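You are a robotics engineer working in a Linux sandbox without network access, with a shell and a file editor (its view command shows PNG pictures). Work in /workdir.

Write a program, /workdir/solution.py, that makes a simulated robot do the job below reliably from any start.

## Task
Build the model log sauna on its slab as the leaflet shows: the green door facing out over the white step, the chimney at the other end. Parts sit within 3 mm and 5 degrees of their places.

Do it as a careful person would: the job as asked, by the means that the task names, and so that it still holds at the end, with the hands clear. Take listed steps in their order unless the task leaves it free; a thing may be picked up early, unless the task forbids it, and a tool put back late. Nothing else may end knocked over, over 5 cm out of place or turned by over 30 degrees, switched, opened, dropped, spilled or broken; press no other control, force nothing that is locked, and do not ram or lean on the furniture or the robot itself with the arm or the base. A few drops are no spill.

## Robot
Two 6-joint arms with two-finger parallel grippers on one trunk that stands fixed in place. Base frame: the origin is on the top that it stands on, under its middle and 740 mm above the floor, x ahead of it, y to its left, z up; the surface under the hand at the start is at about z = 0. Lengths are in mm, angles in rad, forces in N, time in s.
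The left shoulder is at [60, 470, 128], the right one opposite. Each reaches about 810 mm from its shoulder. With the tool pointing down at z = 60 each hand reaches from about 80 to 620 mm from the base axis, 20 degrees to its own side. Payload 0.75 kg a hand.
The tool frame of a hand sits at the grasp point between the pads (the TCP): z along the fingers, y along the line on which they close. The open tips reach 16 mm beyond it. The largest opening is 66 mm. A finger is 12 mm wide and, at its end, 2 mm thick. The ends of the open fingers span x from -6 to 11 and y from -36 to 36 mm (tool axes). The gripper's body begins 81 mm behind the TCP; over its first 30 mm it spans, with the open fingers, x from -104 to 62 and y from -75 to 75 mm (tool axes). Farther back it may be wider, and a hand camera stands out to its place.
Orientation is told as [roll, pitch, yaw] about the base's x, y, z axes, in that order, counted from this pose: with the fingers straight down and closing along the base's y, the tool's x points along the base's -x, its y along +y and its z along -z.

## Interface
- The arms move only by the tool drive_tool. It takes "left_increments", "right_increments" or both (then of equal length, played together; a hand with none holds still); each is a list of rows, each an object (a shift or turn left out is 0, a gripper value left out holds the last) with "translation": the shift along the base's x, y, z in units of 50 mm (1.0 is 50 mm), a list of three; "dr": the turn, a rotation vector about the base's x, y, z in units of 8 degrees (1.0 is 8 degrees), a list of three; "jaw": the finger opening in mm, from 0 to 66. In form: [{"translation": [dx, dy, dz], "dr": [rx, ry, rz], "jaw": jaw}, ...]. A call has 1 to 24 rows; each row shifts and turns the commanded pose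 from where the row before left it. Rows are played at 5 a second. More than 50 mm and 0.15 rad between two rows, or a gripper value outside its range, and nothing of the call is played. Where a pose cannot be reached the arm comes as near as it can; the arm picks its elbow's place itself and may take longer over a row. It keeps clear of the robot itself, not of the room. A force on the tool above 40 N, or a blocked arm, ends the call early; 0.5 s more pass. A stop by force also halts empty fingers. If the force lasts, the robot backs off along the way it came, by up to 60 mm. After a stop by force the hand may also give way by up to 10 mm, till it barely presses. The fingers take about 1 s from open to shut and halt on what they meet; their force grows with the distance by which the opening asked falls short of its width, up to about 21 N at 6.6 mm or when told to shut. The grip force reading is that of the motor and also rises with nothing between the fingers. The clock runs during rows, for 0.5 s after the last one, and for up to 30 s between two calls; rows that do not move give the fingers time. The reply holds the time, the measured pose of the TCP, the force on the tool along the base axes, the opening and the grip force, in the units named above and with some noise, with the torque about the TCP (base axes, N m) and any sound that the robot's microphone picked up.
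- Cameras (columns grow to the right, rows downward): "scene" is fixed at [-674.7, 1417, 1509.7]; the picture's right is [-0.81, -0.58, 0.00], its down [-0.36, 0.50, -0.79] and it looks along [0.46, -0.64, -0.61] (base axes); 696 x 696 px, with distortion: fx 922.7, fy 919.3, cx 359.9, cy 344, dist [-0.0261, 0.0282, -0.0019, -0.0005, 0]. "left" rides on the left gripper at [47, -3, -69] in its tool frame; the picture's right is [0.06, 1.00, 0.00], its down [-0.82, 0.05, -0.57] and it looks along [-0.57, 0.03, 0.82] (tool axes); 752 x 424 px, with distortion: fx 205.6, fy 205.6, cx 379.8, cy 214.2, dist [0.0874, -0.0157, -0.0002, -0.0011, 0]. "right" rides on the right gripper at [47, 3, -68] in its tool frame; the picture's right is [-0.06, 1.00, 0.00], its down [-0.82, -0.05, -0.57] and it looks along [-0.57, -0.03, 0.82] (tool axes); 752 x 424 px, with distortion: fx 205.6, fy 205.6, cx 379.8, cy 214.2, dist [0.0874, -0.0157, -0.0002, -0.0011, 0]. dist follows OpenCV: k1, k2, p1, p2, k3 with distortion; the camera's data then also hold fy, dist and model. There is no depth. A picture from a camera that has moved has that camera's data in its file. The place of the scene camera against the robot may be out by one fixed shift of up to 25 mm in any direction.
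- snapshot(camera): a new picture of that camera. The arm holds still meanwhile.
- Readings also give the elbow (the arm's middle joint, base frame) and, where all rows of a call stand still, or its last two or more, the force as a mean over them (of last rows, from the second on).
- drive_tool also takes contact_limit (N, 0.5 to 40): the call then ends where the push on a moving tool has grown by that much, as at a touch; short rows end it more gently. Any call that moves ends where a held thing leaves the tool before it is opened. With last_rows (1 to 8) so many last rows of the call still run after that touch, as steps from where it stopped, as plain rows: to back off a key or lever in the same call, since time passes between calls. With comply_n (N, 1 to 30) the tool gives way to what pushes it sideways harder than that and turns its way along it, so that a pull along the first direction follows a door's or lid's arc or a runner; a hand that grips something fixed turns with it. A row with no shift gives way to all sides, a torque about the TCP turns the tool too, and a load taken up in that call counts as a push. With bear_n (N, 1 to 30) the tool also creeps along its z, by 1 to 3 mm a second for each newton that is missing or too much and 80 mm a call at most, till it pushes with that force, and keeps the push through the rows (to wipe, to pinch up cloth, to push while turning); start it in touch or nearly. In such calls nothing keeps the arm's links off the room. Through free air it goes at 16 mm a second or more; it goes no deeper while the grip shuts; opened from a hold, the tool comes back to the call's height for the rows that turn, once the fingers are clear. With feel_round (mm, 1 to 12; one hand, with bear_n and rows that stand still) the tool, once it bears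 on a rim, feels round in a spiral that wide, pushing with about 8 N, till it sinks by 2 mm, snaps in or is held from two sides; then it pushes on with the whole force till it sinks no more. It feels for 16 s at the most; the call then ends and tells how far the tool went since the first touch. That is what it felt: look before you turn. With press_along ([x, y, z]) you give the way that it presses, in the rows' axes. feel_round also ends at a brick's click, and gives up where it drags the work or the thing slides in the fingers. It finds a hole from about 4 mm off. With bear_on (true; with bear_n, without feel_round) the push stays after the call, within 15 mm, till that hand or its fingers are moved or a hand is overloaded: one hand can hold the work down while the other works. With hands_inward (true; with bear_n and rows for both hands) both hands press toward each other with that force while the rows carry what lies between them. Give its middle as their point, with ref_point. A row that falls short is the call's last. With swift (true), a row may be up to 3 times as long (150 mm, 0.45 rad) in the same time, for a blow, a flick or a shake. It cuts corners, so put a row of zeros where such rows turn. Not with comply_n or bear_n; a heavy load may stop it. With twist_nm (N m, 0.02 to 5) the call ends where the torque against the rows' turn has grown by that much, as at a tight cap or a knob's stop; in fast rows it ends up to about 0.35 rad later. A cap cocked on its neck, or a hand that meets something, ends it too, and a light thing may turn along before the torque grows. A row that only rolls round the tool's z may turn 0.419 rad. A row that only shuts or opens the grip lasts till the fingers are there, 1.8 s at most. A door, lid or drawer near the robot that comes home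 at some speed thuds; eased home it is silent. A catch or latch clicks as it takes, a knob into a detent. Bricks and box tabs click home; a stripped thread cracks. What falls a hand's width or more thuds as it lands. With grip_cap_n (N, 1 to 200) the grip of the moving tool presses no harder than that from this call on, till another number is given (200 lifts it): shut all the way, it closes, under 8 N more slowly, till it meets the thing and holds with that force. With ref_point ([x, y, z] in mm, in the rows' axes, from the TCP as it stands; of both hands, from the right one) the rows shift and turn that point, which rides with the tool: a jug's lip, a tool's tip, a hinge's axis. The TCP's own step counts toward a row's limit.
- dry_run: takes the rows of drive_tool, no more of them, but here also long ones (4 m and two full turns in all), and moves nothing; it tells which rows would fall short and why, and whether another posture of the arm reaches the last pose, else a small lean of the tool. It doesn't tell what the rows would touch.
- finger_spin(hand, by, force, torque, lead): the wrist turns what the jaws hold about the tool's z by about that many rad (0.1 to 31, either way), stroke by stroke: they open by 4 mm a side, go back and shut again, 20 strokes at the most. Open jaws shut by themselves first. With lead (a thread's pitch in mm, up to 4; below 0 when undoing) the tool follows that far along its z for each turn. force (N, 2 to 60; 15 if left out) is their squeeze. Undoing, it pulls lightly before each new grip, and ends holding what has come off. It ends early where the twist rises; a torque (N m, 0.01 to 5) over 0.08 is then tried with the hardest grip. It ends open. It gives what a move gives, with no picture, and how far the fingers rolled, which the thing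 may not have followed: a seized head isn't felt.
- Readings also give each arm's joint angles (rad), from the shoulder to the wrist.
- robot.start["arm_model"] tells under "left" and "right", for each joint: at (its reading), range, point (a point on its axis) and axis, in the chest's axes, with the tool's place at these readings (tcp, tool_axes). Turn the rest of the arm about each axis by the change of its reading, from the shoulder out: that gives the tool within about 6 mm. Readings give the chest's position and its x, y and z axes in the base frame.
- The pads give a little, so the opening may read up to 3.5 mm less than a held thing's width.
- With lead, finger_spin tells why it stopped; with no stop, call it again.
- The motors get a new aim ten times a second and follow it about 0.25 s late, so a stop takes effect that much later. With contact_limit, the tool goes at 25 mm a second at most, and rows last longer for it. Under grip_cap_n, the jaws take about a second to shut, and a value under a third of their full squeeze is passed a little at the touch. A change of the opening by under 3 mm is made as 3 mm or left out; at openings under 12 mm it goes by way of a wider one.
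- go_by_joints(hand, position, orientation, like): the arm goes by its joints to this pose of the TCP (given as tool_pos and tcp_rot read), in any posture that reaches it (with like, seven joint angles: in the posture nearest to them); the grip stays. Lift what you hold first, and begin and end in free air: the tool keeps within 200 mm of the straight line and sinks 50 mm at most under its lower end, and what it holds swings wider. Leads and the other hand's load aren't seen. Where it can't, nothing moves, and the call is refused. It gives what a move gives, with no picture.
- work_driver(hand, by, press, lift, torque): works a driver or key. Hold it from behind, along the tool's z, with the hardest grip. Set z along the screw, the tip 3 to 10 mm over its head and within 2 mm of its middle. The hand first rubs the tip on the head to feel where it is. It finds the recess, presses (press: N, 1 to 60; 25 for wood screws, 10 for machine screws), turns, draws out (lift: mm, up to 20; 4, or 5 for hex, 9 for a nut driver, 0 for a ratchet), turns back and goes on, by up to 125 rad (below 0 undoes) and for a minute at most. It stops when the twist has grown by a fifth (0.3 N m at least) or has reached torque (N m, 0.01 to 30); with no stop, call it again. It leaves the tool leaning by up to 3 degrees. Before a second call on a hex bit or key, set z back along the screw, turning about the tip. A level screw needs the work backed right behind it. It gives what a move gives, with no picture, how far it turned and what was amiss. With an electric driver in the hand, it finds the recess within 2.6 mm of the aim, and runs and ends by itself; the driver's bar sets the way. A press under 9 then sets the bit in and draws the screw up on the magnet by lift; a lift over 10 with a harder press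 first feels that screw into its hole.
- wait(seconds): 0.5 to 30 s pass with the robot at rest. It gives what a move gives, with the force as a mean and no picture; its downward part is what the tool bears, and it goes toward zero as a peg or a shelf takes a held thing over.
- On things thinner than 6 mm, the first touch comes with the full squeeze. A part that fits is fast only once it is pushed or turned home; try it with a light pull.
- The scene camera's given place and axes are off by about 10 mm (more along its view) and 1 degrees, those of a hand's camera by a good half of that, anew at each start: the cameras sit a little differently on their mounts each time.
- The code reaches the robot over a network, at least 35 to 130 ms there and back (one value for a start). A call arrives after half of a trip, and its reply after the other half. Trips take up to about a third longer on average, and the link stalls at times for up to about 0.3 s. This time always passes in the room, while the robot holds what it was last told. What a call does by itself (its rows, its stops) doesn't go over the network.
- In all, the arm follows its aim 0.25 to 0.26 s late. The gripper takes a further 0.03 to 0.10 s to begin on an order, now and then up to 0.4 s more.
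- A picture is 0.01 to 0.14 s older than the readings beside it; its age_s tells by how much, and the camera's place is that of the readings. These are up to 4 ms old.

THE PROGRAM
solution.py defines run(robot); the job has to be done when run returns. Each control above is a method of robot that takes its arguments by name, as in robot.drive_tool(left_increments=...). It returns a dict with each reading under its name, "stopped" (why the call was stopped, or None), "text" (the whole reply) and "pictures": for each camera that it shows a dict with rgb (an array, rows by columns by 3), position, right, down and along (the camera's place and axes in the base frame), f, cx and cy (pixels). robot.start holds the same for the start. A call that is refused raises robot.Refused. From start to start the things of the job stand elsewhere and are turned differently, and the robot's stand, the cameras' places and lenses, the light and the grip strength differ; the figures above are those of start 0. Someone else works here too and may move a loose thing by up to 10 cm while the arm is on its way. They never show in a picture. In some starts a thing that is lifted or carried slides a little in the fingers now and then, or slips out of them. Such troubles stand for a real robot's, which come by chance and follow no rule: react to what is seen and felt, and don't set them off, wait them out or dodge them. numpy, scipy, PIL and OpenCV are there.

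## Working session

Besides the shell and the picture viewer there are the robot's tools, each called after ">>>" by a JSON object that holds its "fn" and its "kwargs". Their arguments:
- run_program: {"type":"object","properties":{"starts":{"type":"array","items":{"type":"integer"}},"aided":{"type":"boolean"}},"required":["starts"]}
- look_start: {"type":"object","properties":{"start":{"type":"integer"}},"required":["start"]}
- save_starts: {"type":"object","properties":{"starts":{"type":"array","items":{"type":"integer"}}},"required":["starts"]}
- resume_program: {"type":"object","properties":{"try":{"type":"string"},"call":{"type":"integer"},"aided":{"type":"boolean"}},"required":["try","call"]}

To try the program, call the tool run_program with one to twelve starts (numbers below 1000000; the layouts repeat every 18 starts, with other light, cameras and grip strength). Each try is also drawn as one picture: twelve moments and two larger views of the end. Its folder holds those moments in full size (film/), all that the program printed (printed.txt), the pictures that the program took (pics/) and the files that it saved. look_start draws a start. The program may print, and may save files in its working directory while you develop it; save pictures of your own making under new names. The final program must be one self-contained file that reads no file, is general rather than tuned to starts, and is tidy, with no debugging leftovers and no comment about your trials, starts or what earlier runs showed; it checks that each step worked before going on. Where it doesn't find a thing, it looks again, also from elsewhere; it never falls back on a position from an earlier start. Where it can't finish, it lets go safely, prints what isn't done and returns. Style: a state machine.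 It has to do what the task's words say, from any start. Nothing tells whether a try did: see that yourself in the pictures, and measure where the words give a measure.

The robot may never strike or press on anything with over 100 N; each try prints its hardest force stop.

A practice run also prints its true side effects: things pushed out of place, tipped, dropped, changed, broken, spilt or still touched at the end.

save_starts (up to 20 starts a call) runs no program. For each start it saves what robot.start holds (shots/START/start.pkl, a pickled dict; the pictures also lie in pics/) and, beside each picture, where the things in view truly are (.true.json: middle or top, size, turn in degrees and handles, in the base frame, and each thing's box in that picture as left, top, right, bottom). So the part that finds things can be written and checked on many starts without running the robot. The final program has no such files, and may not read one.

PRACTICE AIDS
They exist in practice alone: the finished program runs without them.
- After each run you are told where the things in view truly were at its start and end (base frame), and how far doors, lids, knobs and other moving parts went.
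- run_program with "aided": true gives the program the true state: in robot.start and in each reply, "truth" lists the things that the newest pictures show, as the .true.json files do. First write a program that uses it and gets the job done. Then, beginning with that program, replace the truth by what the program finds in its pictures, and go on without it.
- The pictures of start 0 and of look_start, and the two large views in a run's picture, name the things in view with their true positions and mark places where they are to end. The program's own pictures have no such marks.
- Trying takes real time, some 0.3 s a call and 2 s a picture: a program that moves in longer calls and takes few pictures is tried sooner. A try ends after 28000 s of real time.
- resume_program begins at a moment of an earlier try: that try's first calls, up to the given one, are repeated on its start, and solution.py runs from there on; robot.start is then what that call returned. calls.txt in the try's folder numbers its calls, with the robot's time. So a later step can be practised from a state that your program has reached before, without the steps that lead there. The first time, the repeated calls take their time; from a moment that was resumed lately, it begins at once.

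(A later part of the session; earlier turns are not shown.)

>>> {"fn": "run_program", "kwargs": {"starts": [220,221,222,223,224,225,226,227,228,229,230,231]}}

```text
start 220: the program ran to its end; ended at 2329 s after 1525 calls; force stops 0; side effects: none; picture: runs/023_start220/film.png
truly, at the start (base frame, mm): slate slab middle [346.0, -16.0, 15.0], turned -89.0 degrees; long log middle [356.0, 128.0, 12.0], turned -164.0 degrees; long log middle [330.0, -146.0, 12.0], turned 2.0 degrees; door log middle [237.0, 399.0, 12.0], turned -26.0 degrees; short log middle [173.0, -333.0, 12.0], turned -51.0 degrees; long log middle [376.0, 213.0, 12.0], turned -1.0 degrees; long log middle [214.0, -199.0, 12.0], turned 0.0 degrees; door log middle [376.0, 375.0, 12.0], turned -84.0 degrees; short log middle [318.0, -416.0, 12.0], turned 61.0 degrees; long log middle [286.0, 257.0, 12.0], turned 0.0 degrees; long log middle [348.0, -254.0, 12.0], turned -2.0 degrees; gable middle [447.0, 386.0, 28.0], turned -106.0 degrees; gable middle [406.0, -396.0, 28.0], turned 94.0 degrees; ridge beam middle [605.0, 351.0, 9.0], turned 69.0 degrees; model roof middle [581.0, -388.0, 34.0], turned 175.0 degrees; model chimney middle [493.0, 135.0, 23.0], turned 114.0 degrees
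truly, at the end (base frame, mm): slate slab middle [275.0, -13.0, 15.0], turned -91.0 degrees; long log middle [354.0, 41.0, 36.0], turned -179.0 degrees; long log middle [354.0, -69.0, 36.0], turned 1.0 degrees; door log middle [283.0, -16.0, 72.0], turned -89.0 degrees; short log middle [424.0, -15.0, 72.0], turned 91.0 degrees; long log middle [376.0, 213.0, 12.0], turned -1.0 degrees; long log middle [355.0, -70.0, 60.0], turned 0.0 degrees; door log middle [283.0, -15.0, 48.0], turned -90.0 degrees; short log middle [424.0, -14.0, 48.0], turned 90.0 degrees; long log middle [353.0, 40.0, 84.0], turned 1.0 degrees; long log middle [354.0, 40.0, 60.0], turned -180.0 degrees; gable middle [447.0, 386.0, 28.0], turned -106.0 degrees; gable middle [406.0, -396.0, 28.0], turned 94.0 degrees; ridge beam middle [605.0, 351.0, 9.0], turned 69.0 degrees; model roof middle [581.0, -388.0, 34.0], turned 175.0 degrees; model chimney middle [493.0, 135.0, 23.0], turned 114.0 degrees
Not placed: long, long, gable, gable, beam, roof, chimney
real 5642 cpu 636 sim 2329 calls 1525 pics 301 search@70 STOP@577 recover@577 search@579 set_aside@603 offer@603 set_aside@620

start 221: the program ran to its end; ended at 956 s after 543 calls; force stops 0; side effects: none; picture: runs/023_start221/film.png
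truly, at the start (base frame, mm): slate slab middle [340.0, -22.0, 15.0], turned -94.0 degrees; long log middle [308.0, 117.0, 12.0], turned -8.0 degrees; long log middle [305.0, -162.0, 12.0], turned -3.0 degrees; door log middle [286.0, 400.0, 12.0], turned 91.0 degrees; short log middle [196.0, -290.0, 12.0], turned -178.0 degrees; long log middle [268.0, 192.0, 12.0], turned 171.0 degrees; long log middle [171.0, -208.0, 12.0], turned -180.0 degrees; door log middle [336.0, 420.0, 12.0], turned -83.0 degrees; short log middle [321.0, -360.0, 12.0], turned -87.0 degrees; long log middle [338.0, 250.0, 12.0], turned 1.0 degrees; long log middle [316.0, -249.0, 12.0], turned 1.0 degrees; gable middle [437.0, 451.0, 28.0], turned -102.0 degrees; gable middle [414.0, -379.0, 28.0], turned -81.0 degrees; ridge beam middle [500.0, 393.0, 9.0], turned -97.0 degrees; model roof middle [594.0, -351.0, 34.0], turned -117.0 degrees; model chimney middle [479.0, 107.0, 23.0], turned 107.0 degrees
truly, at the end (base frame, mm): slate slab middle [340.0, -22.0, 15.0], turned -94.0 degrees; long log middle [352.0, 33.0, 30.0], turned -3.0 degrees; long log middle [345.0, -77.0, 30.0], turned -3.0 degrees; door log middle [278.0, -17.0, 66.0], turned -94.0 degrees; short log middle [419.0, -26.0, 66.0], turned 86.0 degrees; long log middle [352.0, 33.0, 54.0], turned 176.0 degrees; long log middle [346.0, -77.0, 78.0], turned 176.0 degrees; door log middle [278.0, -17.0, 42.0], turned -94.0 degrees; short log middle [419.0, -26.0, 42.0], turned -94.0 degrees; long log middle [353.0, 33.0, 78.0], turned -4.0 degrees; long log middle [345.0, -76.0, 54.0], turned -4.0 degrees; gable middle [280.0, -18.0, 106.0], turned -94.0 degrees; model roof middle [351.0, -22.0, 124.0], turned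 -94.0 degrees; model chimney middle [400.0, -25.0, 167.0], turned 86.0 degrees
The sauna is built.
real 2446 cpu 267 sim 956 calls 543 pics 114 search@415

start 222: the program ran to its end; ended at 2217 s after 969 calls; force stops 0; side effects: none; picture: runs/023_start222/film.png
truly, at the start (base frame, mm): slate slab middle [267.0, -1.0, 15.0], turned -1.0 degrees; long log middle [233.0, 155.0, 12.0], turned -5.0 degrees; long log middle [335.0, -150.0, 12.0], turned 0.0 degrees; door log middle [260.0, 415.0, 12.0], turned -100.0 degrees; short log middle [237.0, -437.0, 12.0], turned 69.0 degrees; long log middle [357.0, 218.0, 12.0], turned 178.0 degrees; long log middle [341.0, -215.0, 12.0], turned 2.0 degrees; door log middle [332.0, 400.0, 12.0], turned -80.0 degrees; short log middle [348.0, -432.0, 12.0], turned 78.0 degrees; long log middle [315.0, 262.0, 12.0], turned -5.0 degrees; long log middle [258.0, -285.0, 12.0], turned 10.0 degrees; gable middle [98.0, 291.0, 28.0], turned 47.0 degrees; gable middle [479.0, -443.0, 28.0], turned 180.0 degrees; ridge beam middle [466.0, 397.0, 9.0], turned -62.0 degrees; model roof middle [577.0, -286.0, 34.0], turned -90.0 degrees; model chimney middle [405.0, 110.0, 23.0], turned 174.0 degrees
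truly, at the end (base frame, mm): slate slab middle [267.0, -1.0, 15.0], turned -1.0 degrees; long log middle [322.0, 7.0, 30.0], turned 89.0 degrees; long log middle [212.0, 8.0, 30.0], turned 89.0 degrees; door log middle [267.0, -64.0, 66.0], turned -1.0 degrees; short log middle [268.0, 77.0, 66.0], turned 179.0 degrees; long log middle [322.0, 7.0, 54.0], turned -91.0 degrees; long log middle [213.0, 7.0, 78.0], turned 89.0 degrees; door log middle [266.0, -63.0, 42.0], turned -1.0 degrees; short log middle [268.0, 78.0, 42.0], turned 179.0 degrees; long log middle [212.0, 8.0, 54.0], turned -91.0 degrees; long log middle [323.0, 6.0, 78.0], turned -91.0 degrees; gable middle [269.0, 77.0, 106.0], turned -1.0 degrees; gable middle [267.0, -64.0, 106.0], turned 179.0 degrees; model roof middle [268.0, 6.0, 124.0], turned -1.0 degrees; model chimney middle [431.0, 109.0, 11.0], turned 67.0 degrees
Not placed: chimney
real 5072 cpu 730 sim 2217 calls 969 pics 239 search@509 rummage@550 inspect@615 inspect@631 inspect@650 inspect@664 rummage@664 inspect@728 inspect@749 inspect@770 rummage@770 inspect@837 rummage@837 inspect@901 rummage@901 inspect@967

start 223: the program ran to its end; ended at 959 s after 508 calls; force stops 0; side effects: none; picture: runs/023_start223/film.png
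truly, at the start (base frame, mm): slate slab middle [345.0, -4.0, 15.0], turned -85.0 degrees; long log middle [304.0, 135.0, 12.0], turned -8.0 degrees; long log middle [313.0, -139.0, 12.0], turned 7.0 degrees; door log middle [230.0, 348.0, 12.0], turned 134.0 degrees; short log middle [247.0, -340.0, 12.0], turned 0.0 degrees; long log middle [284.0, 208.0, 12.0], turned 2.0 degrees; long log middle [304.0, -212.0, 12.0], turned 1.0 degrees; door log middle [359.0, 470.0, 12.0], turned -98.0 degrees; short log middle [359.0, -375.0, 12.0], turned -93.0 degrees; long log middle [335.0, 254.0, 12.0], turned 0.0 degrees; long log middle [287.0, -260.0, 12.0], turned -5.0 degrees; gable middle [439.0, 388.0, 28.0], turned -95.0 degrees; gable middle [452.0, -395.0, 28.0], turned -82.0 degrees; ridge beam middle [497.0, 270.0, 9.0], turned 81.0 degrees; model roof middle [617.0, -355.0, 34.0], turned -15.0 degrees; model chimney middle [471.0, 140.0, 23.0], turned -119.0 degrees
truly, at the end (base frame, mm): slate slab middle [345.0, -4.0, 15.0], turned -85.0 degrees; long log middle [349.0, 51.0, 30.0], turned 5.0 degrees; long log middle [358.0, -59.0, 30.0], turned 5.0 degrees; door log middle [283.0, -10.0, 42.0], turned -85.0 degrees; short log middle [424.0, 1.0, 66.0], turned -86.0 degrees; long log middle [349.0, 51.0, 54.0], turned 5.0 degrees; long log middle [358.0, -59.0, 54.0], turned 5.0 degrees; door log middle [283.0, -10.0, 66.0], turned -85.0 degrees; short log middle [424.0, 2.0, 42.0], turned -86.0 degrees; long log middle [349.0, 50.0, 78.0], turned 5.0 degrees; long log middle [358.0, -59.0, 78.0], turned 4.0 degrees; gable middle [284.0, -11.0, 106.0], turned -86.0 degrees; model roof middle [355.0, -5.0, 124.0], turned -86.0 degrees; model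 chimney middle [405.0, -1.0, 167.0], turned -85.0 degrees; pail stave middle [335.0, 861.0, 66.0], turned -90.0 degrees
The sauna is built.
real 2482 cpu 265 sim 959 calls 508 pics 107 recover@145 search@152

start 224: the program ran to its end; ended at 863 s after 484 calls; force stops 0; side effects: none; picture: runs/023_start224/film.png
truly, at the start (base frame, mm): slate slab middle [309.0, 5.0, 15.0], turned -81.0 degrees; long log middle [214.0, 149.0, 12.0], turned -7.0 degrees; long log middle [378.0, -149.0, 12.0], turned 10.0 degrees; door log middle [202.0, 371.0, 12.0], turned 73.0 degrees; short log middle [245.0, -371.0, 12.0], turned 125.0 degrees; long log middle [230.0, 211.0, 12.0], turned -5.0 degrees; long log middle [362.0, -205.0, 12.0], turned 1.0 degrees; door log middle [280.0, 484.0, 12.0], turned 87.0 degrees; short log middle [397.0, -398.0, 12.0], turned -73.0 degrees; long log middle [312.0, 265.0, 12.0], turned 0.0 degrees; long log middle [279.0, -253.0, 12.0], turned -175.0 degrees; gable middle [364.0, 312.0, 28.0], turned 178.0 degrees; gable middle [426.0, -517.0, 28.0], turned -174.0 degrees; ridge beam middle [485.0, 320.0, 9.0], turned -85.0 degrees; model roof middle [613.0, -286.0, 34.0], turned -93.0 degrees; model chimney middle [365.0, 173.0, 23.0], turned 50.0 degrees
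truly, at the end (base frame, mm): slate slab middle [309.0, 5.0, 15.0], turned -81.0 degrees; long log middle [308.0, 60.0, 30.0], turned 9.0 degrees; long log middle [326.0, -48.0, 30.0], turned 9.0 degrees; door log middle [246.0, -6.0, 66.0], turned -80.0 degrees; short log middle [386.0, 17.0, 66.0], turned 100.0 degrees; long log middle [308.0, 60.0, 54.0], turned 9.0 degrees; long log middle [326.0, -48.0, 78.0], turned 10.0 degrees; door log middle [247.0, -6.0, 42.0], turned -80.0 degrees; short log middle [386.0, 17.0, 42.0], turned -80.0 degrees; long log middle [308.0, 60.0, 78.0], turned 10.0 degrees; long log middle [326.0, -48.0, 54.0], turned -171.0 degrees; gable middle [386.0, 17.0, 106.0], turned -81.0 degrees; gable middle [248.0, -6.0, 106.0], turned -81.0 degrees; model roof middle [318.0, 6.0, 124.0], turned -81.0 degrees; model chimney middle [367.0, 14.0, 167.0], turned 99.0 degrees; pail stave middle [335.0, 861.0, 66.0], turned -90.0 degrees
The sauna is built.
real 2257 cpu 233 sim 863 calls 484 pics 102

start 225: the program ran to its end; ended at 6462 s after 1958 calls; force stops 6, the hardest at 50 N; side effects: none; picture: runs/023_start225/film.png
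truly, at the start (base frame, mm): slate slab middle [339.0, -17.0, 15.0], turned -88.0 degrees; long log middle [347.0, 143.0, 12.0], turned 16.0 degrees; long log middle [332.0, -144.0, 12.0], turned -4.0 degrees; door log middle [227.0, 359.0, 12.0], turned -134.0 degrees; short log middle [212.0, -380.0, 12.0], turned -35.0 degrees; long log middle [306.0, 207.0, 12.0], turned 179.0 degrees; long log middle [249.0, -203.0, 12.0], turned -3.0 degrees; door log middle [334.0, 424.0, 12.0], turned -81.0 degrees; short log middle [328.0, -460.0, 12.0], turned 77.0 degrees; long log middle [271.0, 261.0, 12.0], turned 5.0 degrees; long log middle [108.0, -128.0, 12.0], turned -161.0 degrees; gable middle [408.0, 363.0, 28.0], turned 84.0 degrees; gable middle [441.0, -385.0, 28.0], turned -83.0 degrees; ridge beam middle [479.0, 274.0, 9.0], turned -90.0 degrees; model roof middle [643.0, -362.0, 34.0], turned -176.0 degrees; model chimney middle [525.0, 188.0, 23.0], turned 81.0 degrees
truly, at the end (base frame, mm): slate slab middle [342.0, -15.0, 15.0], turned -89.0 degrees; long log middle [348.0, 40.0, 30.0], turned 1.0 degrees; long log middle [350.0, -70.0, 30.0], turned 1.0 degrees; door log middle [223.0, 358.0, 12.0], turned -132.0 degrees; short log middle [212.0, -380.0, 12.0], turned -35.0 degrees; long log middle [306.0, 207.0, 12.0], turned 179.0 degrees; long log middle [379.0, -144.0, 20.0], turned 153.0 degrees; door log middle [312.0, 426.0, 11.0], turned -84.0 degrees; short log middle [419.0, -14.0, 42.0], turned 91.0 degrees; long log middle [271.0, 261.0, 12.0], turned 5.0 degrees; long log middle [109.0, -101.0, 12.0], turned -160.0 degrees; gable middle [408.0, 363.0, 28.0], turned 84.0 degrees; gable middle [441.0, -385.0, 28.0], turned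 -83.0 degrees; ridge beam middle [479.0, 274.0, 9.0], turned -90.0 degrees; model roof middle [643.0, -362.0, 34.0], turned -176.0 degrees; model chimney middle [525.0, 188.0, 23.0], turned 81.0 degrees
Not placed: door, short, long, long, door, short, long, long, gable, gable, beam, roof, chimney
real 15789 cpu 6942 sim 6462 calls 1958 pics 545 rummage@66 inspect@132 inspect@145 inspect@158 inspect@171 inspect@184 search@214 rummage@250 inspect@313 inspect@326 inspect@339 inspect@353 inspect@365 recover@366 recover@369 set_aside@401 set_aside@440 search@519 rummage@556 inspect@621 inspect@634 inspect@647 inspect@660 inspect@673 search@673 search@685 search@709 search@722 rummage@759 inspect@822 inspect@835 inspect@848 inspect@862 STOP@873 recover@873 search@880 rummage@916 inspect@981 inspect@994 inspect@1007 inspect@1019 search@1019 search@1046 rummage@1081 inspect@1146 search@1150 search@1163 search@1199 search@1239 search@1252 search@1264 rummage@1300 inspect@1365 inspect@1377 inspect@1390 inspect@1403 inspect@1416 search@1420 rummage@1456 inspect@1519 search@1524 rummage@1561 inspect@1626 inspect@1638 search@1643 search@1667 search@1683 search@1696 search@1721 STOP@1748 recover@1748 STOP@1755 recover@1755 STOP@1762 recover@1762 STOP@1769 recover@1769 STOP@1776 recover@1776 set_aside@1791 offer@1791 recover@1802 set_aside@1809 offer@1809 recover@1818 set_aside@1826 offer@1826 recover@1834 set_aside@1842 offer@1842 recover@1850 set_aside@1858 offer@1858 recover@1866 set_aside@1874 offer@1874 recover@1882 set_aside@1889 offer@1889 recover@1898 set_aside@1906 offer@1906 recover@1914 set_aside@1922 offer@1922 recover@1930 set_aside@1938 offer@1938 STOP@1954

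start 226: the program ran to its end; ended at 976 s after 563 calls; force stops 0; side effects: none; picture: runs/023_start226/film.png
truly, at the start (base frame, mm): slate slab middle [304.0, 24.0, 15.0], turned 88.0 degrees; long log middle [335.0, 152.0, 12.0], turned -3.0 degrees; long log middle [241.0, -125.0, 12.0], turned -17.0 degrees; door log middle [257.0, 389.0, 12.0], turned -100.0 degrees; short log middle [213.0, -362.0, 12.0], turned 120.0 degrees; long log middle [338.0, 207.0, 12.0], turned -3.0 degrees; long log middle [264.0, -215.0, 12.0], turned -2.0 degrees; door log middle [333.0, 413.0, 12.0], turned -87.0 degrees; short log middle [319.0, -382.0, 12.0], turned -106.0 degrees; long log middle [256.0, 255.0, 12.0], turned 4.0 degrees; long log middle [348.0, -258.0, 12.0], turned -2.0 degrees; gable middle [400.0, 409.0, 28.0], turned -93.0 degrees; gable middle [416.0, -367.0, 28.0], turned -99.0 degrees; ridge beam middle [502.0, 339.0, 9.0], turned 92.0 degrees; model roof middle [596.0, -282.0, 34.0], turned -176.0 degrees; model chimney middle [489.0, 27.0, 23.0], turned 27.0 degrees
truly, at the end (base frame, mm): slate slab middle [304.0, 24.0, 15.0], turned 88.0 degrees; long log middle [298.0, 80.0, 30.0], turned -2.0 degrees; long log middle [293.0, -30.0, 30.0], turned -2.0 degrees; door log middle [368.0, 21.0, 66.0], turned 88.0 degrees; long log middle [298.0, 79.0, 54.0], turned -2.0 degrees; long log middle [294.0, -31.0, 54.0], turned -2.0 degrees; door log middle [367.0, 22.0, 42.0], turned 88.0 degrees; short log middle [226.0, 28.0, 42.0], turned -92.0 degrees; long log middle [299.0, 79.0, 78.0], turned -2.0 degrees; long log middle [295.0, -31.0, 78.0], turned -2.0 degrees; gable middle [367.0, 22.0, 106.0],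 turned -92.0 degrees; model roof middle [297.0, 24.0, 124.0], turned 88.0 degrees; model chimney middle [247.0, 25.0, 167.0], turned 89.0 degrees; pail stave middle [335.0, 861.0, 66.0], turned -90.0 degrees
The sauna is built.
real 2653 cpu 260 sim 976 calls 563 pics 119

start 227: the program ran to its end; ended at 877 s after 503 calls; force stops 0; side effects: none; picture: runs/023_start227/film.png
truly, at the start (base frame, mm): slate slab middle [289.0, -25.0, 15.0], turned -90.0 degrees; long log middle [149.0, 120.0, 12.0], turned -174.0 degrees; long log middle [321.0, -154.0, 12.0], turned 6.0 degrees; door log middle [255.0, 409.0, 12.0], turned -57.0 degrees; short log middle [234.0, -383.0, 12.0], turned -40.0 degrees; long log middle [285.0, 208.0, 12.0], turned 0.0 degrees; long log middle [247.0, -210.0, 12.0], turned 177.0 degrees; door log middle [339.0, 402.0, 12.0], turned -91.0 degrees; short log middle [364.0, -375.0, 12.0], turned -93.0 degrees; long log middle [336.0, 255.0, 12.0], turned -2.0 degrees; long log middle [330.0, -255.0, 12.0], turned 3.0 degrees; gable middle [407.0, 392.0, 28.0], turned -97.0 degrees; gable middle [415.0, -464.0, 28.0], turned 97.0 degrees; ridge beam middle [517.0, 353.0, 9.0], turned 99.0 degrees; model roof middle [581.0, -358.0, 34.0], turned 86.0 degrees; model chimney middle [425.0, 144.0, 23.0], turned 23.0 degrees
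truly, at the end (base frame, mm): slate slab middle [289.0, -25.0, 15.0], turned -90.0 degrees; long log middle [297.0, -80.0, 30.0], turned 0.0 degrees; door log middle [228.0, -25.0, 66.0], turned -90.0 degrees; short log middle [369.0, -26.0, 66.0], turned -90.0 degrees; long log middle [298.0, 30.0, 30.0], turned 0.0 degrees; long log middle [298.0, -81.0, 54.0], turned 180.0 degrees; door log middle [227.0, -25.0, 42.0], turned -90.0 degrees; short log middle [368.0, -26.0, 42.0], turned -90.0 degrees; long log middle [299.0, -81.0, 78.0], turned 0.0 degrees; gable middle [370.0, -26.0, 106.0], turned -90.0 degrees; gable middle [230.0, -25.0, 106.0], turned 89.0 degrees; model roof middle [299.0, -25.0, 124.0], turned -91.0 degrees; model chimney middle [349.0, -26.0, 167.0], turned -1.0 degrees
The sauna is built.
real 2335 cpu 252 sim 877 calls 503 pics 105

start 228: the program ran to its end; ended at 917 s after 536 calls; force stops 0; side effects: none; picture: runs/023_start228/film.png
truly, at the start (base frame, mm): slate slab middle [316.0, -42.0, 15.0], turned -98.0 degrees; long log middle [206.0, 99.0, 12.0], turned 0.0 degrees; long log middle [320.0, -185.0, 12.0], turned -1.0 degrees; door log middle [114.0, 334.0, 12.0], turned -161.0 degrees; short log middle [228.0, -531.0, 12.0], turned 92.0 degrees; long log middle [247.0, 152.0, 12.0], turned 7.0 degrees; long log middle [281.0, -228.0, 12.0], turned 1.0 degrees; door log middle [366.0, 327.0, 12.0], turned -80.0 degrees; short log middle [309.0, -469.0, 12.0], turned -87.0 degrees; long log middle [265.0, 212.0, 12.0], turned 3.0 degrees; long log middle [237.0, -286.0, 12.0], turned -179.0 degrees; gable middle [412.0, 461.0, 28.0], turned -5.0 degrees; gable middle [370.0, -467.0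, 28.0], turned -102.0 degrees; ridge beam middle [465.0, 227.0, 9.0], turned -90.0 degrees; model roof middle [558.0, -442.0, 34.0], turned 148.0 degrees; model chimney middle [476.0, 59.0, 23.0], turned -97.0 degrees
truly, at the end (base frame, mm): slate slab middle [317.0, -42.0, 15.0], turned -98.0 degrees; long log middle [333.0, 12.0, 30.0], turned -8.0 degrees; long log middle [317.0, -97.0, 30.0], turned -8.0 degrees; door log middle [255.0, -32.0, 66.0], turned -98.0 degrees; short log middle [395.0, -52.0, 66.0], turned 82.0 degrees; long log middle [333.0, 13.0, 54.0], turned -8.0 degrees; long log middle [318.0, -96.0, 54.0], turned -8.0 degrees; door log middle [255.0, -32.0, 42.0], turned -98.0 degrees; short log middle [394.0, -52.0, 42.0], turned -98.0 degrees; long log middle [333.0, 13.0, 78.0], turned -8.0 degrees; long log middle [318.0, -96.0, 78.0], turned 172.0 degrees; gable middle [395.0, -52.0, 106.0], turned 82.0 degrees; gable middle [256.0, -32.0, 106.0], turned -98.0 degrees; ridge beam middle [326.0, -42.0, 126.0], turned -8.0 degrees; model roof middle [327.0, -42.0, 124.0], turned -98.0 degrees; model chimney middle [377.0, -49.0, 167.0], turned -98.0 degrees
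The sauna is built.
real 2370 cpu 243 sim 917 calls 536 pics 111

start 229: the program ran to its end; ended at 1015 s after 599 calls; force stops 0; side effects: none; picture: runs/023_start229/film.png
truly, at the start (base frame, mm): slate slab middle [344.0, -80.0, 15.0], turned -88.0 degrees; long log middle [236.0, 69.0, 12.0], turned 169.0 degrees; long log middle [396.0, -213.0, 12.0], turned 1.0 degrees; door log middle [184.0, 311.0, 12.0], turned -78.0 degrees; short log middle [237.0, -430.0, 12.0], turned -17.0 degrees; long log middle [240.0, 140.0, 12.0], turned -2.0 degrees; long log middle [366.0, -260.0, 12.0], turned -1.0 degrees; door log middle [292.0, 335.0, 12.0], turned -104.0 degrees; short log middle [394.0, -429.0, 12.0], turned -89.0 degrees; long log middle [329.0, 217.0, 12.0], turned 2.0 degrees; long log middle [314.0, -308.0, 12.0], turned 0.0 degrees; gable middle [465.0, 388.0, 28.0], turned -91.0 degrees; gable middle [439.0, -437.0, 28.0], turned -87.0 degrees; ridge beam middle [556.0, 262.0, 9.0], turned 8.0 degrees; model roof middle [614.0, -444.0, 34.0], turned -126.0 degrees; model chimney middle [393.0, 52.0, 23.0], turned 103.0 degrees
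truly, at the end (base frame, mm): slate slab middle [344.0, -80.0, 15.0], turned -88.0 degrees; long log middle [351.0, -26.0, 54.0], turned -177.0 degrees; long log middle [354.0, -135.0, 30.0], turned 3.0 degrees; door log middle [282.0, -84.0, 66.0], turned -88.0 degrees; long log middle [352.0, -25.0, 78.0], turned 2.0 degrees; long log middle [350.0, -25.0, 30.0], turned 2.0 degrees; door log middle [281.0, -84.0, 42.0], turned -88.0 degrees; long log middle [356.0, -135.0, 78.0], turned 2.0 degrees; long log middle [355.0, -136.0, 54.0], turned 3.0 degrees; gable middle [284.0, -83.0, 106.0], turned -88.0 degrees; model roof middle [355.0, -80.0, 124.0], turned -87.0 degrees; model chimney middle [405.0, -78.0, 167.0], turned 93.0 degrees; pail stave middle [335.0, 811.0, 66.0], turned -90.0 degrees; pail stave middle [335.0, 857.0, 66.0], turned -90.0 degrees
The sauna is built.
real 2589 cpu 269 sim 1015 calls 599 pics 123

start 230: the program ran to its end; ended at 931 s after 557 calls; force stops 0; side effects: none; picture: runs/023_start230/film.png
truly, at the start (base frame, mm): slate slab middle [328.0, -1.0, 15.0], turned -87.0 degrees; long log middle [359.0, 138.0, 12.0], turned 2.0 degrees; long log middle [364.0, -156.0, 12.0], turned 3.0 degrees; door log middle [239.0, 390.0, 12.0], turned -120.0 degrees; short log middle [138.0, -286.0, 12.0], turned 91.0 degrees; long log middle [219.0, 206.0, 12.0], turned -3.0 degrees; long log middle [400.0, -205.0, 12.0], turned -1.0 degrees; door log middle [354.0, 377.0, 12.0], turned -87.0 degrees; short log middle [316.0, -368.0, 12.0], turned -66.0 degrees; long log middle [264.0, 257.0, 12.0], turned -2.0 degrees; long log middle [288.0, -254.0, 12.0], turned -4.0 degrees; gable middle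 [421.0, 404.0, 28.0], turned -95.0 degrees; gable middle [413.0, -382.0, 28.0], turned -74.0 degrees; ridge beam middle [498.0, 375.0, 9.0], turned 94.0 degrees; model roof middle [593.0, -403.0, 34.0], turned 21.0 degrees; model chimney middle [490.0, 178.0, 23.0], turned 169.0 degrees
truly, at the end (base frame, mm): slate slab middle [328.0, -1.0, 15.0], turned -87.0 degrees; long log middle [334.0, 54.0, 30.0], turned 3.0 degrees; long log middle [340.0, -55.0, 30.0], turned 3.0 degrees; door log middle [267.0, -4.0, 66.0], turned -87.0 degrees; short log middle [408.0, 4.0, 66.0], turned -87.0 degrees; long log middle [335.0, 55.0, 54.0], turned 3.0 degrees; long log middle [340.0, -55.0, 54.0], turned 3.0 degrees; door log middle [266.0, -4.0, 42.0], turned -87.0 degrees; short log middle [407.0, 4.0, 42.0], turned -87.0 degrees; long log middle [341.0, -55.0, 78.0], turned 3.0 degrees; gable middle [268.0, -3.0, 106.0], turned -87.0 degrees; model roof middle [338.0, 1.0, 124.0], turned -87.0 degrees; model chimney middle [388.0, 4.0, 167.0], turned 93.0 degrees; pail stave middle [335.0, 861.0, 66.0], turned -90.0 degrees
The sauna is built.
real 2420 cpu 236 sim 931 calls 557 pics 113

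start 231: the program ran to its end; ended at 1120 s after 641 calls; force stops 0; side effects: none; picture: runs/023_start231/film.png
truly, at the start (base frame, mm): slate slab middle [302.0, -2.0, 15.0], turned 2.0 degrees; long log middle [353.0, 151.0, 12.0], turned -6.0 degrees; long log middle [279.0, -166.0, 12.0], turned 4.0 degrees; door log middle [303.0, 399.0, 12.0], turned -93.0 degrees; short log middle [173.0, -329.0, 12.0], turned -175.0 degrees; long log middle [272.0, 203.0, 12.0], turned -2.0 degrees; long log middle [377.0, -210.0, 12.0], turned -1.0 degrees; door log middle [363.0, 421.0, 12.0], turned -78.0 degrees; short log middle [329.0, -373.0, 12.0], turned -110.0 degrees; long log middle [348.0, 253.0, 12.0], turned 0.0 degrees; long log middle [319.0, -257.0, 12.0], turned -2.0 degrees; gable middle [240.0, 398.0, 28.0], turned 101.0 degrees; gable middle [404.0, -370.0, 28.0], turned -83.0 degrees; ridge beam middle [487.0, 258.0, 9.0], turned -88.0 degrees; model roof middle [588.0, -355.0, 34.0], turned 104.0 degrees; model chimney middle [408.0, 201.0, 23.0], turned 172.0 degrees
truly, at the end (base frame, mm): slate slab middle [302.0, -2.0, 15.0], turned 2.0 degrees; long log middle [246.0, 5.0, 30.0], turned -88.0 degrees; long log middle [356.0, 9.0, 54.0], turned -88.0 degrees; door log middle [303.0, -64.0, 66.0], turned 2.0 degrees; long log middle [356.0, 8.0, 30.0], turned 92.0 degrees; long log middle [246.0, 5.0, 54.0], turned 92.0 degrees; door log middle [303.0, -64.0, 42.0], turned 2.0 degrees; long log middle [246.0, 6.0, 78.0], turned -88.0 degrees; long log middle [356.0, 9.0, 78.0], turned -88.0 degrees; gable middle [303.0, -62.0, 106.0], turned 2.0 degrees; ridge beam middle [301.0, 8.0, 126.0], turned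 -88.0 degrees; model roof middle [301.0, 9.0, 124.0], turned 2.0 degrees; model chimney middle [299.0, 58.0, 167.0], turned -178.0 degrees
The sauna is built.
real 2818 cpu 332 sim 1120 calls 641 pics 128 search@70 search@408
```

```bash
cd /workdir; cat dev/L; dev/L 023_start220 540 700 230 | head -150
```

```text
#!/bin/sh
# usage: L RUN A B
grep -v "  fit\|glide\|settle\|lower\|^\[.*\]     \|  go " runs/$1/log.txt | awk -F'[][ ]+' -v a=$2 -v b=$3 '$2>=a && $2<=b' | cut -c1-${4:-200}
[ 540  821.9] GRIP
[ 545  828.9]   jaws 0 19.0
[ 545  828.9] LIFT
[ 548  831.3]   load True in hand [ 0.5  0.3  0.4  0.1 -0.3 -0.4] to seat  w 19.0
[ 548  831.3] CARRY
[ 549  833.7] ALIGN
[ 551  834.7]   load True in hand [ 0.6  0.3  0.5  0.1 -0.4 -0.4] to seat [-3.3  1.4 48.2  2.5  0.2 -0.1] w 19.0
[ 563  844.6]   load True in hand [ 0.6  0.2  0.7  0.1 -0.5 -0.4] to seat [-0.2 -0.3  7.8  0.1 -0.3 -0. ] w 19.0
[ 563  844.6] SEAT
[ 565  847.0] RELEASE
[ 566  849.5]   jaws 38 38.1
[ 567  850.9] VERIFY
[ 569  852.0]   seated True [-0.5  1.6  1.2 -0.3 -0.4 -0.4]
[ 569  852.0] CHOOSE
[ 569  852.0] JOB lo2 right cost 0.6 lean 0 at [0.  0.  0.5] from [ 347.4 -254.9   11.7] to goal [55.  8. 54.]
[ 569  852.0] APPROACH
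[ 573  869.3] GRIP
[ 576  873.1]   jaws 0 19.0
[ 576  873.1] LIFT
[ 577  874.7] STOPPED stopped in row 4 (right hand): the held thing left the tool; the commanded pose is now the measured one | t: 874.7 left_tool_pos: [235.2, 466.6, 255.1] left_tcp_rot: [-0.065, -0.045, -0.045] left_contact_forc
[ 577  874.7] RECOVER
[ 578  876.2]   FORGET lo2 [ 347.5 -255.    54.7]
[ 579  877.4] CHOOSE
[ 579  877.4] SEARCH
[ 592  909.8]   LOCATE lo2 9 True (array([ 347.8, -230. ,   10.3]), 'z axis', array([ -0.2, -10. ,   0.2]))
[ 592  909.8] CHOOSE
[ 592  909.8] JOB lo2 right cost 0.6 lean 0 at [0.  0.  0.5] from [ 347.8 -230.    10.3] to goal [55.  8. 54.]
[ 592  909.8] APPROACH
[ 595  942.5] GRIP
[ 600  947.8]   jaws 0 22.4
[ 600  947.8] LIFT
[ 603  950.2]   load True in hand [ 1.2  8.   8.6 90.  -0.1 -0. ] to seat  w 22.4
[ 603  950.2] CARRY
[ 603  950.2] SET_ASIDE
[ 603  950.2] OFFER
[ 603  950.2] MEET cost 15.0 [200. 160. 110.] giver z [-2.8  7.1 -6.5] taker z [-2.8 -7.1 -6.5] at [-48.    0.    0.5] lean 38
[ 606  973.4]   load True in hand [   5.     8.2    8.4   -0.1 -127.3  127.2] to seat  w 22.4
[ 606  973.4] TAKE_OVER
[ 614  984.5]   jaws 0 19.0
[ 614  984.5] SEPARATE
[ 615  985.6]   jaws 40 40.3
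[ 620  995.6]   load True in hand [ 0.7  0.   0.5 -0.1 -0.4  0. ] to seat  w 19.0
[ 620  995.6] SET_ASIDE
[ 620  995.6] CARRY
[ 622 1006.4] ALIGN
[ 624 1007.4]   load True in hand [ 0.6  0.   0.6 -0.3 -0.3  0. ] to seat [ 1.5  2.3 49.2  1.7  1.6  1.6] w 19.0
[ 629 1011.7]   load True in hand [ 0.6  0.2  0.6 -0.3  0.1  0.1] to seat [ 2.4 -0.8  6.  -2.5 -0.2 -0.3] w 19.0
[ 629 1011.7] SEAT
[ 630 1013.1] RELEASE
[ 631 1014.2]   jaws 38 38.1
[ 632 1015.5] VERIFY
[ 634 1016.6] CHOOSE
[ 634 1016.6] JOB lo2 left cost 0.5 lean 7 at [0.  0.  0.5] from [342.5 119.7  11.5] to goal [-55.   8.  54.]
[ 634 1016.6] APPROACH
[ 637 1025.7] GRIP
[ 642 1031.3]   jaws 0 19.0
[ 642 1031.3] LIFT
[ 645 1033.7]   load True in hand [ 0.2 -0.2 -0.3 -0.1  0.1  0.3] to seat  w 19.0
[ 645 1033.7] CARRY
[ 646 1036.6] ALIGN
[ 648 1037.7]   load True in hand [ 0.  -0.3  0.1 -0.1 -0.1  0.1] to seat [ 1.1  3.7 45.6  2.8  1.3 -0. ] w 19.0
[ 653 1042.1]   load True in hand [ 0.  -0.3  0.  -0.1 -0.1  0.1] to seat [-1.  -0.8  8.6 -0.8  0.  -0. ] w 19.0
[ 662 1049.2]   load True in hand [-0.  -0.4 -0.  -0.1 -0.   0.1] to seat [ 0.9 -0.1  8.7 -0.4 -0.5  0.2] w 19.0
[ 662 1049.2] SEAT
[ 665 1052.3] ALIGN
[ 667 1053.3]   load True in hand [-0.6 -0.1  0.9 -0.9 -0.5  0.1] to seat [ 1.2  0.9 11.8  0.8 -0.9  0.4] w 19.0
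[ 673 1057.9]   load True in hand [-1.1  0.   1.4 -1.4 -0.7  0.2] to seat [-0.1  0.5  9.1  1.3 -0.4 -0. ] w 19.0
[ 676 1060.2]   load True in hand [-1.4  0.2  1.9 -1.7 -1.   0.2] to seat [ 0.6 -0.1  8.2  0.7 -0.  -0. ] w 19.0
[ 676 1060.2] SEAT
[ 679 1063.5] ALIGN
[ 681 1064.5]   load True in hand [-1.6  0.2  1.7 -1.6 -0.8  0.1] to seat [ 0.2  0.7 17.8  0.3  0.1 -0. ] w 19.0
[ 685 1067.8]   load True in hand [-1.8  0.3  2.1 -1.6 -1.   0.2] to seat [ 0.3 -0.1  8.8 -0.4 -0.6  0.2] w 19.0
[ 685 1067.8] SEAT
[ 687 1070.3] RELEASE
[ 688 1071.5]   jaws 38 38.1
[ 689 1072.8] VERIFY
[ 691 1073.9]   seated True [ 0.3 -1.8  1.5  0.5  0.  -0. ]
[ 691 1073.9] CHOOSE
[ 691 1073.9] JOB lo0 right cost 0.6 lean 0 at [0.  0.  0.5] from [ 211.5 -202.2   11.8] to goal [55.  8. 54.]
[ 691 1073.9] APPROACH
[ 697 1096.4] GRIP
[ 700 1100.2]   jaws 0 19.0
[ 700 1100.2] LIFT
```

View /workdir/runs/023_start220/film.png

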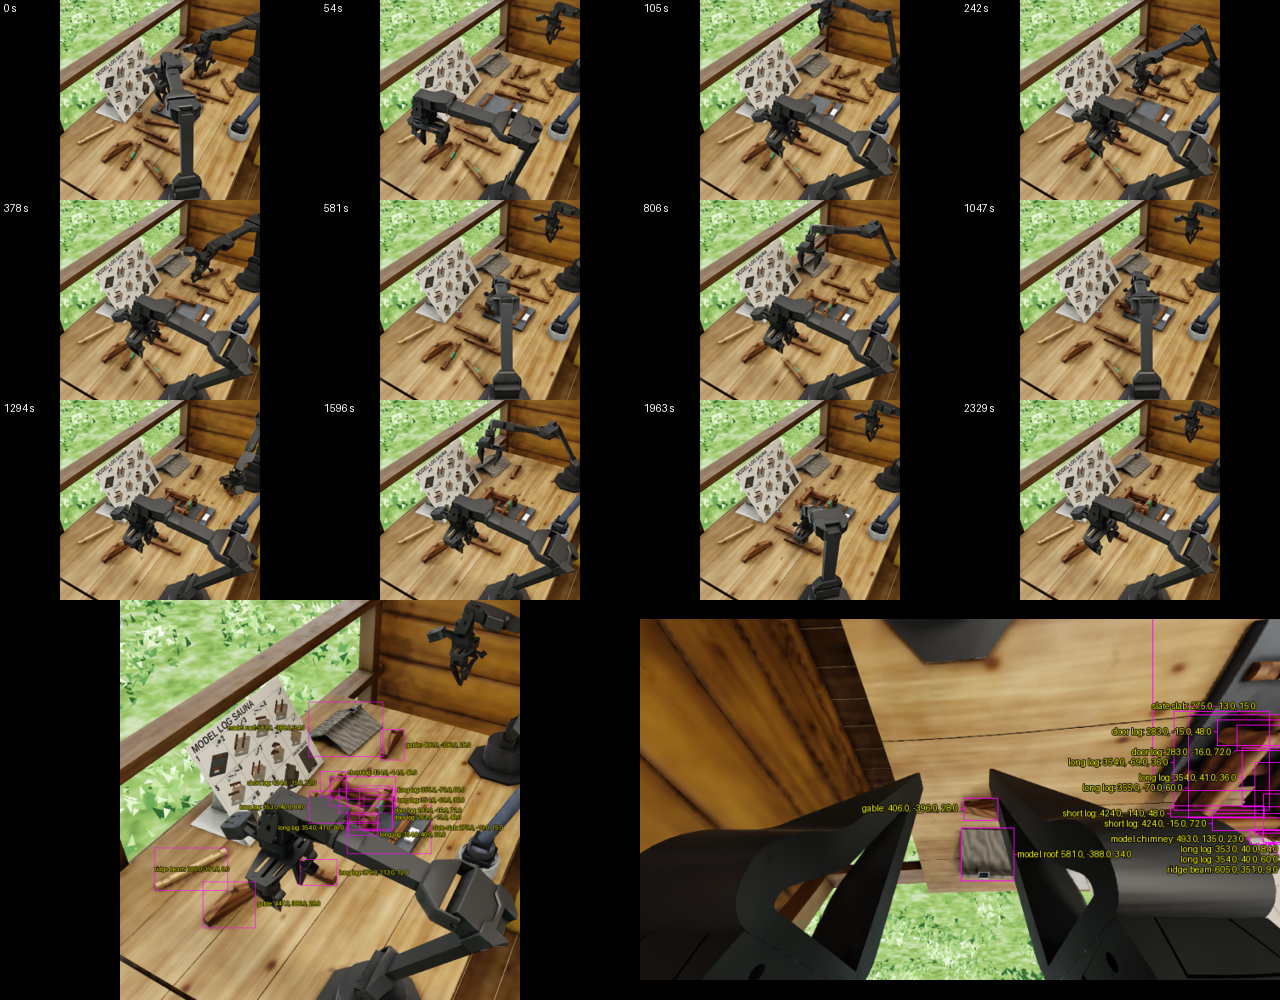

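```bash
cd /workdir; grep -v "glide\|settle\|lower\|  go " runs/023_start220/log.txt | awk -F'[][ ]+' '$2>=60 && $2<=135' | cut -c1-170 | awk '!/fit/ || (c++%4==0)' | head -70; echo; grep "  fit" runs/023_start220/log.txt | grep -o "sl:[0-9.-]*/[0-9]*" | tr '\n' ' ' | cut -c1-1500; echo; for r in 221 224 226 231; do grep "  fit" runs/023_start$r/log.txt | grep -o "sl:[0-9.-]*/[0-9]*" | sort | head -12 | tr '\n' ' '; echo; done
```

```text
[  66  126.8]     sl (array([343.6, -16.3,  -0.1]), array([ -0.1,   0. , -89.1]))
[  66  126.8]     le (array([540.3,   5.3,   0. ]), array([-0.1, -0. ,  3.1]))
[  66  126.8]     lo0 (array([ 212.4, -201.1,   11.6]), array([ 0. , -0. ,  0.7]))
[  66  126.8]     lo1 (array([ 327.9, -146.7,   11.8]), array([-0. ,  0. ,  2.3]))
[  66  126.8]     lo2 (array([ 347. , -255.1,   11.5]), array([ 0. , -0.1, -1.6]))
[  66  126.8]     lo3 (array([352.3, 127.2,  11.9]), array([-0. , -0.1, 16.4]))
[  66  126.8]     lo4 (array([371.9, 211.8,  11.2]), array([-0.1,  0. , -1.1]))
[  66  126.8]     lo5 (array([282.5, 255.2,  11.5]), array([-0. ,  0. , -0.2]))
[  66  126.8]     do6 (array([232.7, 399.4,  11.3]), array([ -0. ,  -0. , -25.1]))
[  66  126.8]     do7 (array([372.8, 375.2,  11.9]), array([ -0. ,  -0.1, -83.3]))
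[  66  126.8]     sh8 (array([ 172.2, -335.2,   11.6]), array([ -0. ,  -0. , -50.5]))
[  66  126.8]     sh9 (array([ 317.6, -417.1,   11.5]), array([ 0. , -0. , 61.2]))
[  66  126.8]     ga10 (array([ 405.2, -397. ,    0.1]), array([  0. ,  -0.1, -85.7]))
[  66  126.8]     ga11 (array([442.8, 386.2,  -0.1]), array([-0.1, -0. , 73.9]))
[  66  126.8]     be12 (array([601.3, 352.4,   9. ]), array([-0. , -0. , 69.1]))
[  66  126.8]     ro13 (array([ 580.2, -388.4,    0.4]), array([ -0.1,   0.1, 175.3]))
[  66  126.8]     ch14 (array([490.1, 135. ,   0.3]), array([  0. ,  -0.1, -65.7]))
[  66  126.8]     [ 0.6 -0.2  0.3 -2.2  2.   2.8] [ 2.8 -3.   0.6]
[  66  126.8]     [ 0.5 -0.   0.  -0.8 -0.8  2.3] [-3.6 -2.1  0.5]
[  66  126.8] CHOOSE
[  66  126.8] JOB lo1 right cost 0.3 lean 0 at [0.  0.  0.5] from [ 327.9 -146.7   11.8] to goal [55.  8. 30.]
[  66  126.8] APPROACH
[  70  166.2]   fit v20 lo1:0.95/121 lo2:0.36/76 view [ 0.  -0.   0.4  0.1 -0.1 -0. ]
[  70  166.2]   FORGET lo2 [ 347.  -255.1   11.6]
[  70  166.2] SEARCH
[  83  197.4]   fit v23 sl:0.90/84 lo1:0.93/38 sh8:0.77/87 view [-0.   0.1  0.  -0.   0.  -0. ]
[  83  197.4]   fit v23 lo2:0.93/91 view [ 0.1  0.1  0.  -0.   0.  -0. ]
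[  83  197.4]   fit v24 sl:0.94/144 view [-0.1 -0.   0.   0.  -0.   0. ]
[  83  197.4]   fit v24 sl:0.94/145 lo2:0.90/65 view [ 0.  -0.2 -0.1  0.   0.   0. ]
[  83  197.4]   fit v24 sl:0.95/145 lo2:0.90/61 view [ 0.  -0.1 -0.1  0.   0.   0. ]
[  83  197.4]   fit v24 sl:0.91/142 lo2:0.00/9 view [-0.1 -0.   0.1  0.  -0.   0. ]
[  83  197.4]   fit v24 sl:0.92/142 lo2:0.06/9 view [-0.1 -0.   0.1  0.  -0.   0. ]
[  83  197.4]   fit v24 sl:0.83/132 lo2:0.20/38 view [-0.1 -0.   0.   0.  -0.   0. ]
[  83  197.4]   fit v24 sl:0.83/131 lo2:0.21/39 view [-0.1 -0.   0.   0.  -0.   0. ]
[  83  197.4]   fit v24 sl:0.94/145 lo2:0.91/95 view [ 0.  -0.1 -0.1  0.   0.   0. ]
[  83  197.4]   fit v24 sl:0.94/144 lo2:0.65/94 view [-0.2  0.2  0.2  0.  -0.   0. ]
[  83  197.4]   fit v24 sl:0.94/144 lo2:0.63/96 view [-0.2  0.2  0.2  0.  -0.   0. ]
[  83  197.4]   fit v24 sl:0.92/144 lo2:0.66/99 view [-0.3  0.3  0.2  0.  -0.   0. ]
[  83  197.4]   LOCATE lo2 10 True (array([ 347. , -255.1,   11.7]), 'z axis', array([ 0.,  0., 10.]))
[  83  197.4]     sl (array([343.6, -16.3,  -0.1]), array([ -0. ,   0.1, -89.1]))
[  83  197.4]     le (array([540.3,   5.3,   0. ]), array([-0.1, -0. ,  3.1]))
[  83  197.4]     lo0 (array([ 212.4, -201. ,   11.6]), array([ 0. , -0. ,  0.7]))
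[  83  197.4]     lo1 (array([ 328. , -146.8,   12.3]), array([-0.1, -0.1,  2.1]))
[  83  197.4]     lo2 (array([ 347. , -255.1,   11.7]), array([-0. ,  0. , -1.6]))
[  83  197.4]     lo3 (array([352.3, 127.2,  11.9]), array([-0. , -0.1, 16.4]))
[  83  197.4]     lo4 (array([371.9, 211.8,  11.2]), array([-0.1,  0. , -1.1]))
[  83  197.4]     lo5 (array([282.5, 255.2,  11.5]), array([-0. ,  0. , -0.2]))
[  83  197.4]     do6 (array([232.8, 399.4,  11.3]), array([ -0. ,  -0. , -25.1]))
[  83  197.4]     do7 (array([372.8, 375.2,  11.9]), array([ -0. ,  -0.1, -83.3]))
[  83  197.4]     sh8 (array([ 172.6, -334.9,   11.9]), array([ -0.1,  -0. , -50.4]))
[  83  197.4]     sh9 (array([ 317.5, -416.8,   11.7]), array([-0. ,  0. , 61.3]))
[  83  197.4]     ga10 (array([ 405.3, -396.5,   -0.2]), array([  0. ,  -0. , -85.6]))
[  83  197.4]     ga11 (array([442.8, 386.2,  -0.1]), array([-0.1,  0. , 73.9]))
[  83  197.4]     be12 (array([601.3, 352.4,   9. ]), array([-0. , -0. , 69.1]))
[  83  197.4]     ro13 (array([ 580.2, -388.4,    0.4]), array([ -0. ,   0.1, 175.3]))
[  83  197.4]     ch14 (array([490.1, 135. ,   0.3]), array([  0. ,  -0.1, -65.7]))
[  83  197.4]     [ 0.6 -0.2  0.3 -2.2  2.   2.8] [ 2.8 -3.   0.6]
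[  83  197.4]     [ 0.5  0.  -0.1 -0.8 -0.7  2.3] [-3.6 -2.1  0.4]
[  83  197.4] CHOOSE
[  83  197.4] JOB lo1 right cost 0.3 lean 0 at [0.  0.  0.5] from [ 328.  -146.8   12.3] to goal [55.  8. 30.]
[  83  197.4] APPROACH
[  86  230.5] GRIP
[  91  236.3]   jaws 0 19.0
[  91  236.3] LIFT
[  94  238.7]   load True in hand [0.4 0.1 0.7 0.  0.4 0. ] to seat  w 19.0
[  94  238.7] CARRY
[  95  241.3] ALIGN
[  97  242.4]   fit v27 sl:0.02/123 lo1:0.90/108 view [ 0.   0.1 -0.   0.   0.   0. ]
[  97  242.4]   load True in hand [0.4 0.2 0.6 0.  0.5 0. ] to seat [-0.6 -2.7 42.9 -2.5  1.7  0.1] w 19.0
[ 112  254.0]   load True in hand [ 0.2  0.2  1.5 -0.   0.2  0. ] to seat [ 0.8  1.  12.2  0.3 -0.8 -0. ] w 19.0

sl:0.93/122 sl:0.90/84 sl:0.96/118 sl:0.92/121 sl:0.92/83 sl:0.94/144 sl:0.96/118 sl:0.92/122 sl:0.93/84 sl:0.94/145 sl:0.96/118 sl:0.91/122 sl:0.93/85 sl:0.95/145 sl:0.96/118 sl:0.87/114 sl:0.86/64 sl:0.91/142 sl:0.96/118 sl:0.88/113 sl:0.86/64 sl:0.92/142 sl:0.75/91 sl:0.83/111 sl:0.78/77 sl:0.83/132 sl:0.72/88 sl:0.82/111 sl:0.77/76 sl:0.83/131 sl:0.96/118 sl:0.92/123 sl:0.91/84 sl:0.94/145 sl:0.96/118 sl:0.92/120 sl:0.91/84 sl:0.94/144 sl:0.96/118 sl:0.92/121 sl:0.89/85 sl:0.94/144 sl:0.96/118 sl:0.92/120 sl:0.90/84 sl:0.92/144 sl:0.02/123 sl:-0.07/113 sl:-0.05/102 sl:0.05/109 sl:0.09/106 sl:0.05/110 sl:-0.20/143 sl:-0.26/209 sl:-0.00/192 sl:-0.26/164 sl:-0.20/188 sl:0.07/178 sl:-0.26/143 sl:-0.15/189 sl:-0.04/174 sl:-0.23/140 sl:-0.10/167 sl:-0.02/128 sl:0.08/123 sl:-0.04/112 sl:0.04/113 sl:0.02/107 sl:-0.04/111 sl:-0.05/102 sl:-0.03/107 sl:-0.13/149 sl:-0.25/205 sl:-0.08/186 sl:-0.20/166 sl:-0.13/192 sl:-0.02/170 sl:-0.26/150 sl:-0.12/190 sl:0.07/173 sl:-0.24/149 sl:-0.13/176 sl:-0.10/139 sl:-0.10/139 sl:0.02/135 sl:0.02/135 sl:0.02/135 sl:-0.05/111 sl:0.05/121 sl:0.07/106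 sl:0.06/110 sl:0.06/230 sl:0.03/122 sl:-0.17/184 sl:-0.22/188 sl:0.08/148 sl:0.10/119 sl:0.27/46 sl:0.27/46 sl:0.27/46 sl:0.27/46 sl:0.27/46 sl:-0.02/61 sl:-0.02/61 sl:-0.01/62 sl:-0.01/62 sl:-0.01/61 sl:0.03/59 sl:0.31/62 sl:0.13/63 sl:-0.23/94 sl:0.03/185 sl:-0.09/185 sl:-0.23/105 sl:0.03/173 sl:-0.04/166 sl:-0.23/93 sl:0.05/172 sl:-0.04/168 sl:-0.19/91 sl:-0.11/156 sl:-0.01/88 sl:-0.02/114 sl:-0.18

sl:0.00/0 sl:0.00/0 sl:0.04/39 sl:0.18/27 sl:0.25/44 sl:0.26/0 sl:0.41/0 sl:0.46/0 sl:0.46/0 sl:0.49/0 sl:0.49/0 sl:0.49/0 
sl:0.00/0 sl:0.00/0 sl:0.00/0 sl:0.03/31 sl:0.05/24 sl:0.16/18 sl:0.42/0 sl:0.42/0 sl:0.42/0 sl:0.44/0 sl:0.44/0 sl:0.44/0 
sl:-0.13/73 sl:0.00/0 sl:0.00/0 sl:0.09/8 sl:0.24/33 sl:0.44/0 sl:0.44/1 sl:0.45/0 sl:0.46/0 sl:0.47/0 sl:0.47/0 sl:0.49/0 
sl:-0.09/61 sl:0.00/0 sl:0.00/0 sl:0.02/37 sl:0.16/28 sl:0.28/0 sl:0.28/0 sl:0.29/0 sl:0.34/0 sl:0.38/0 sl:0.46/0 sl:0.47/0 
```

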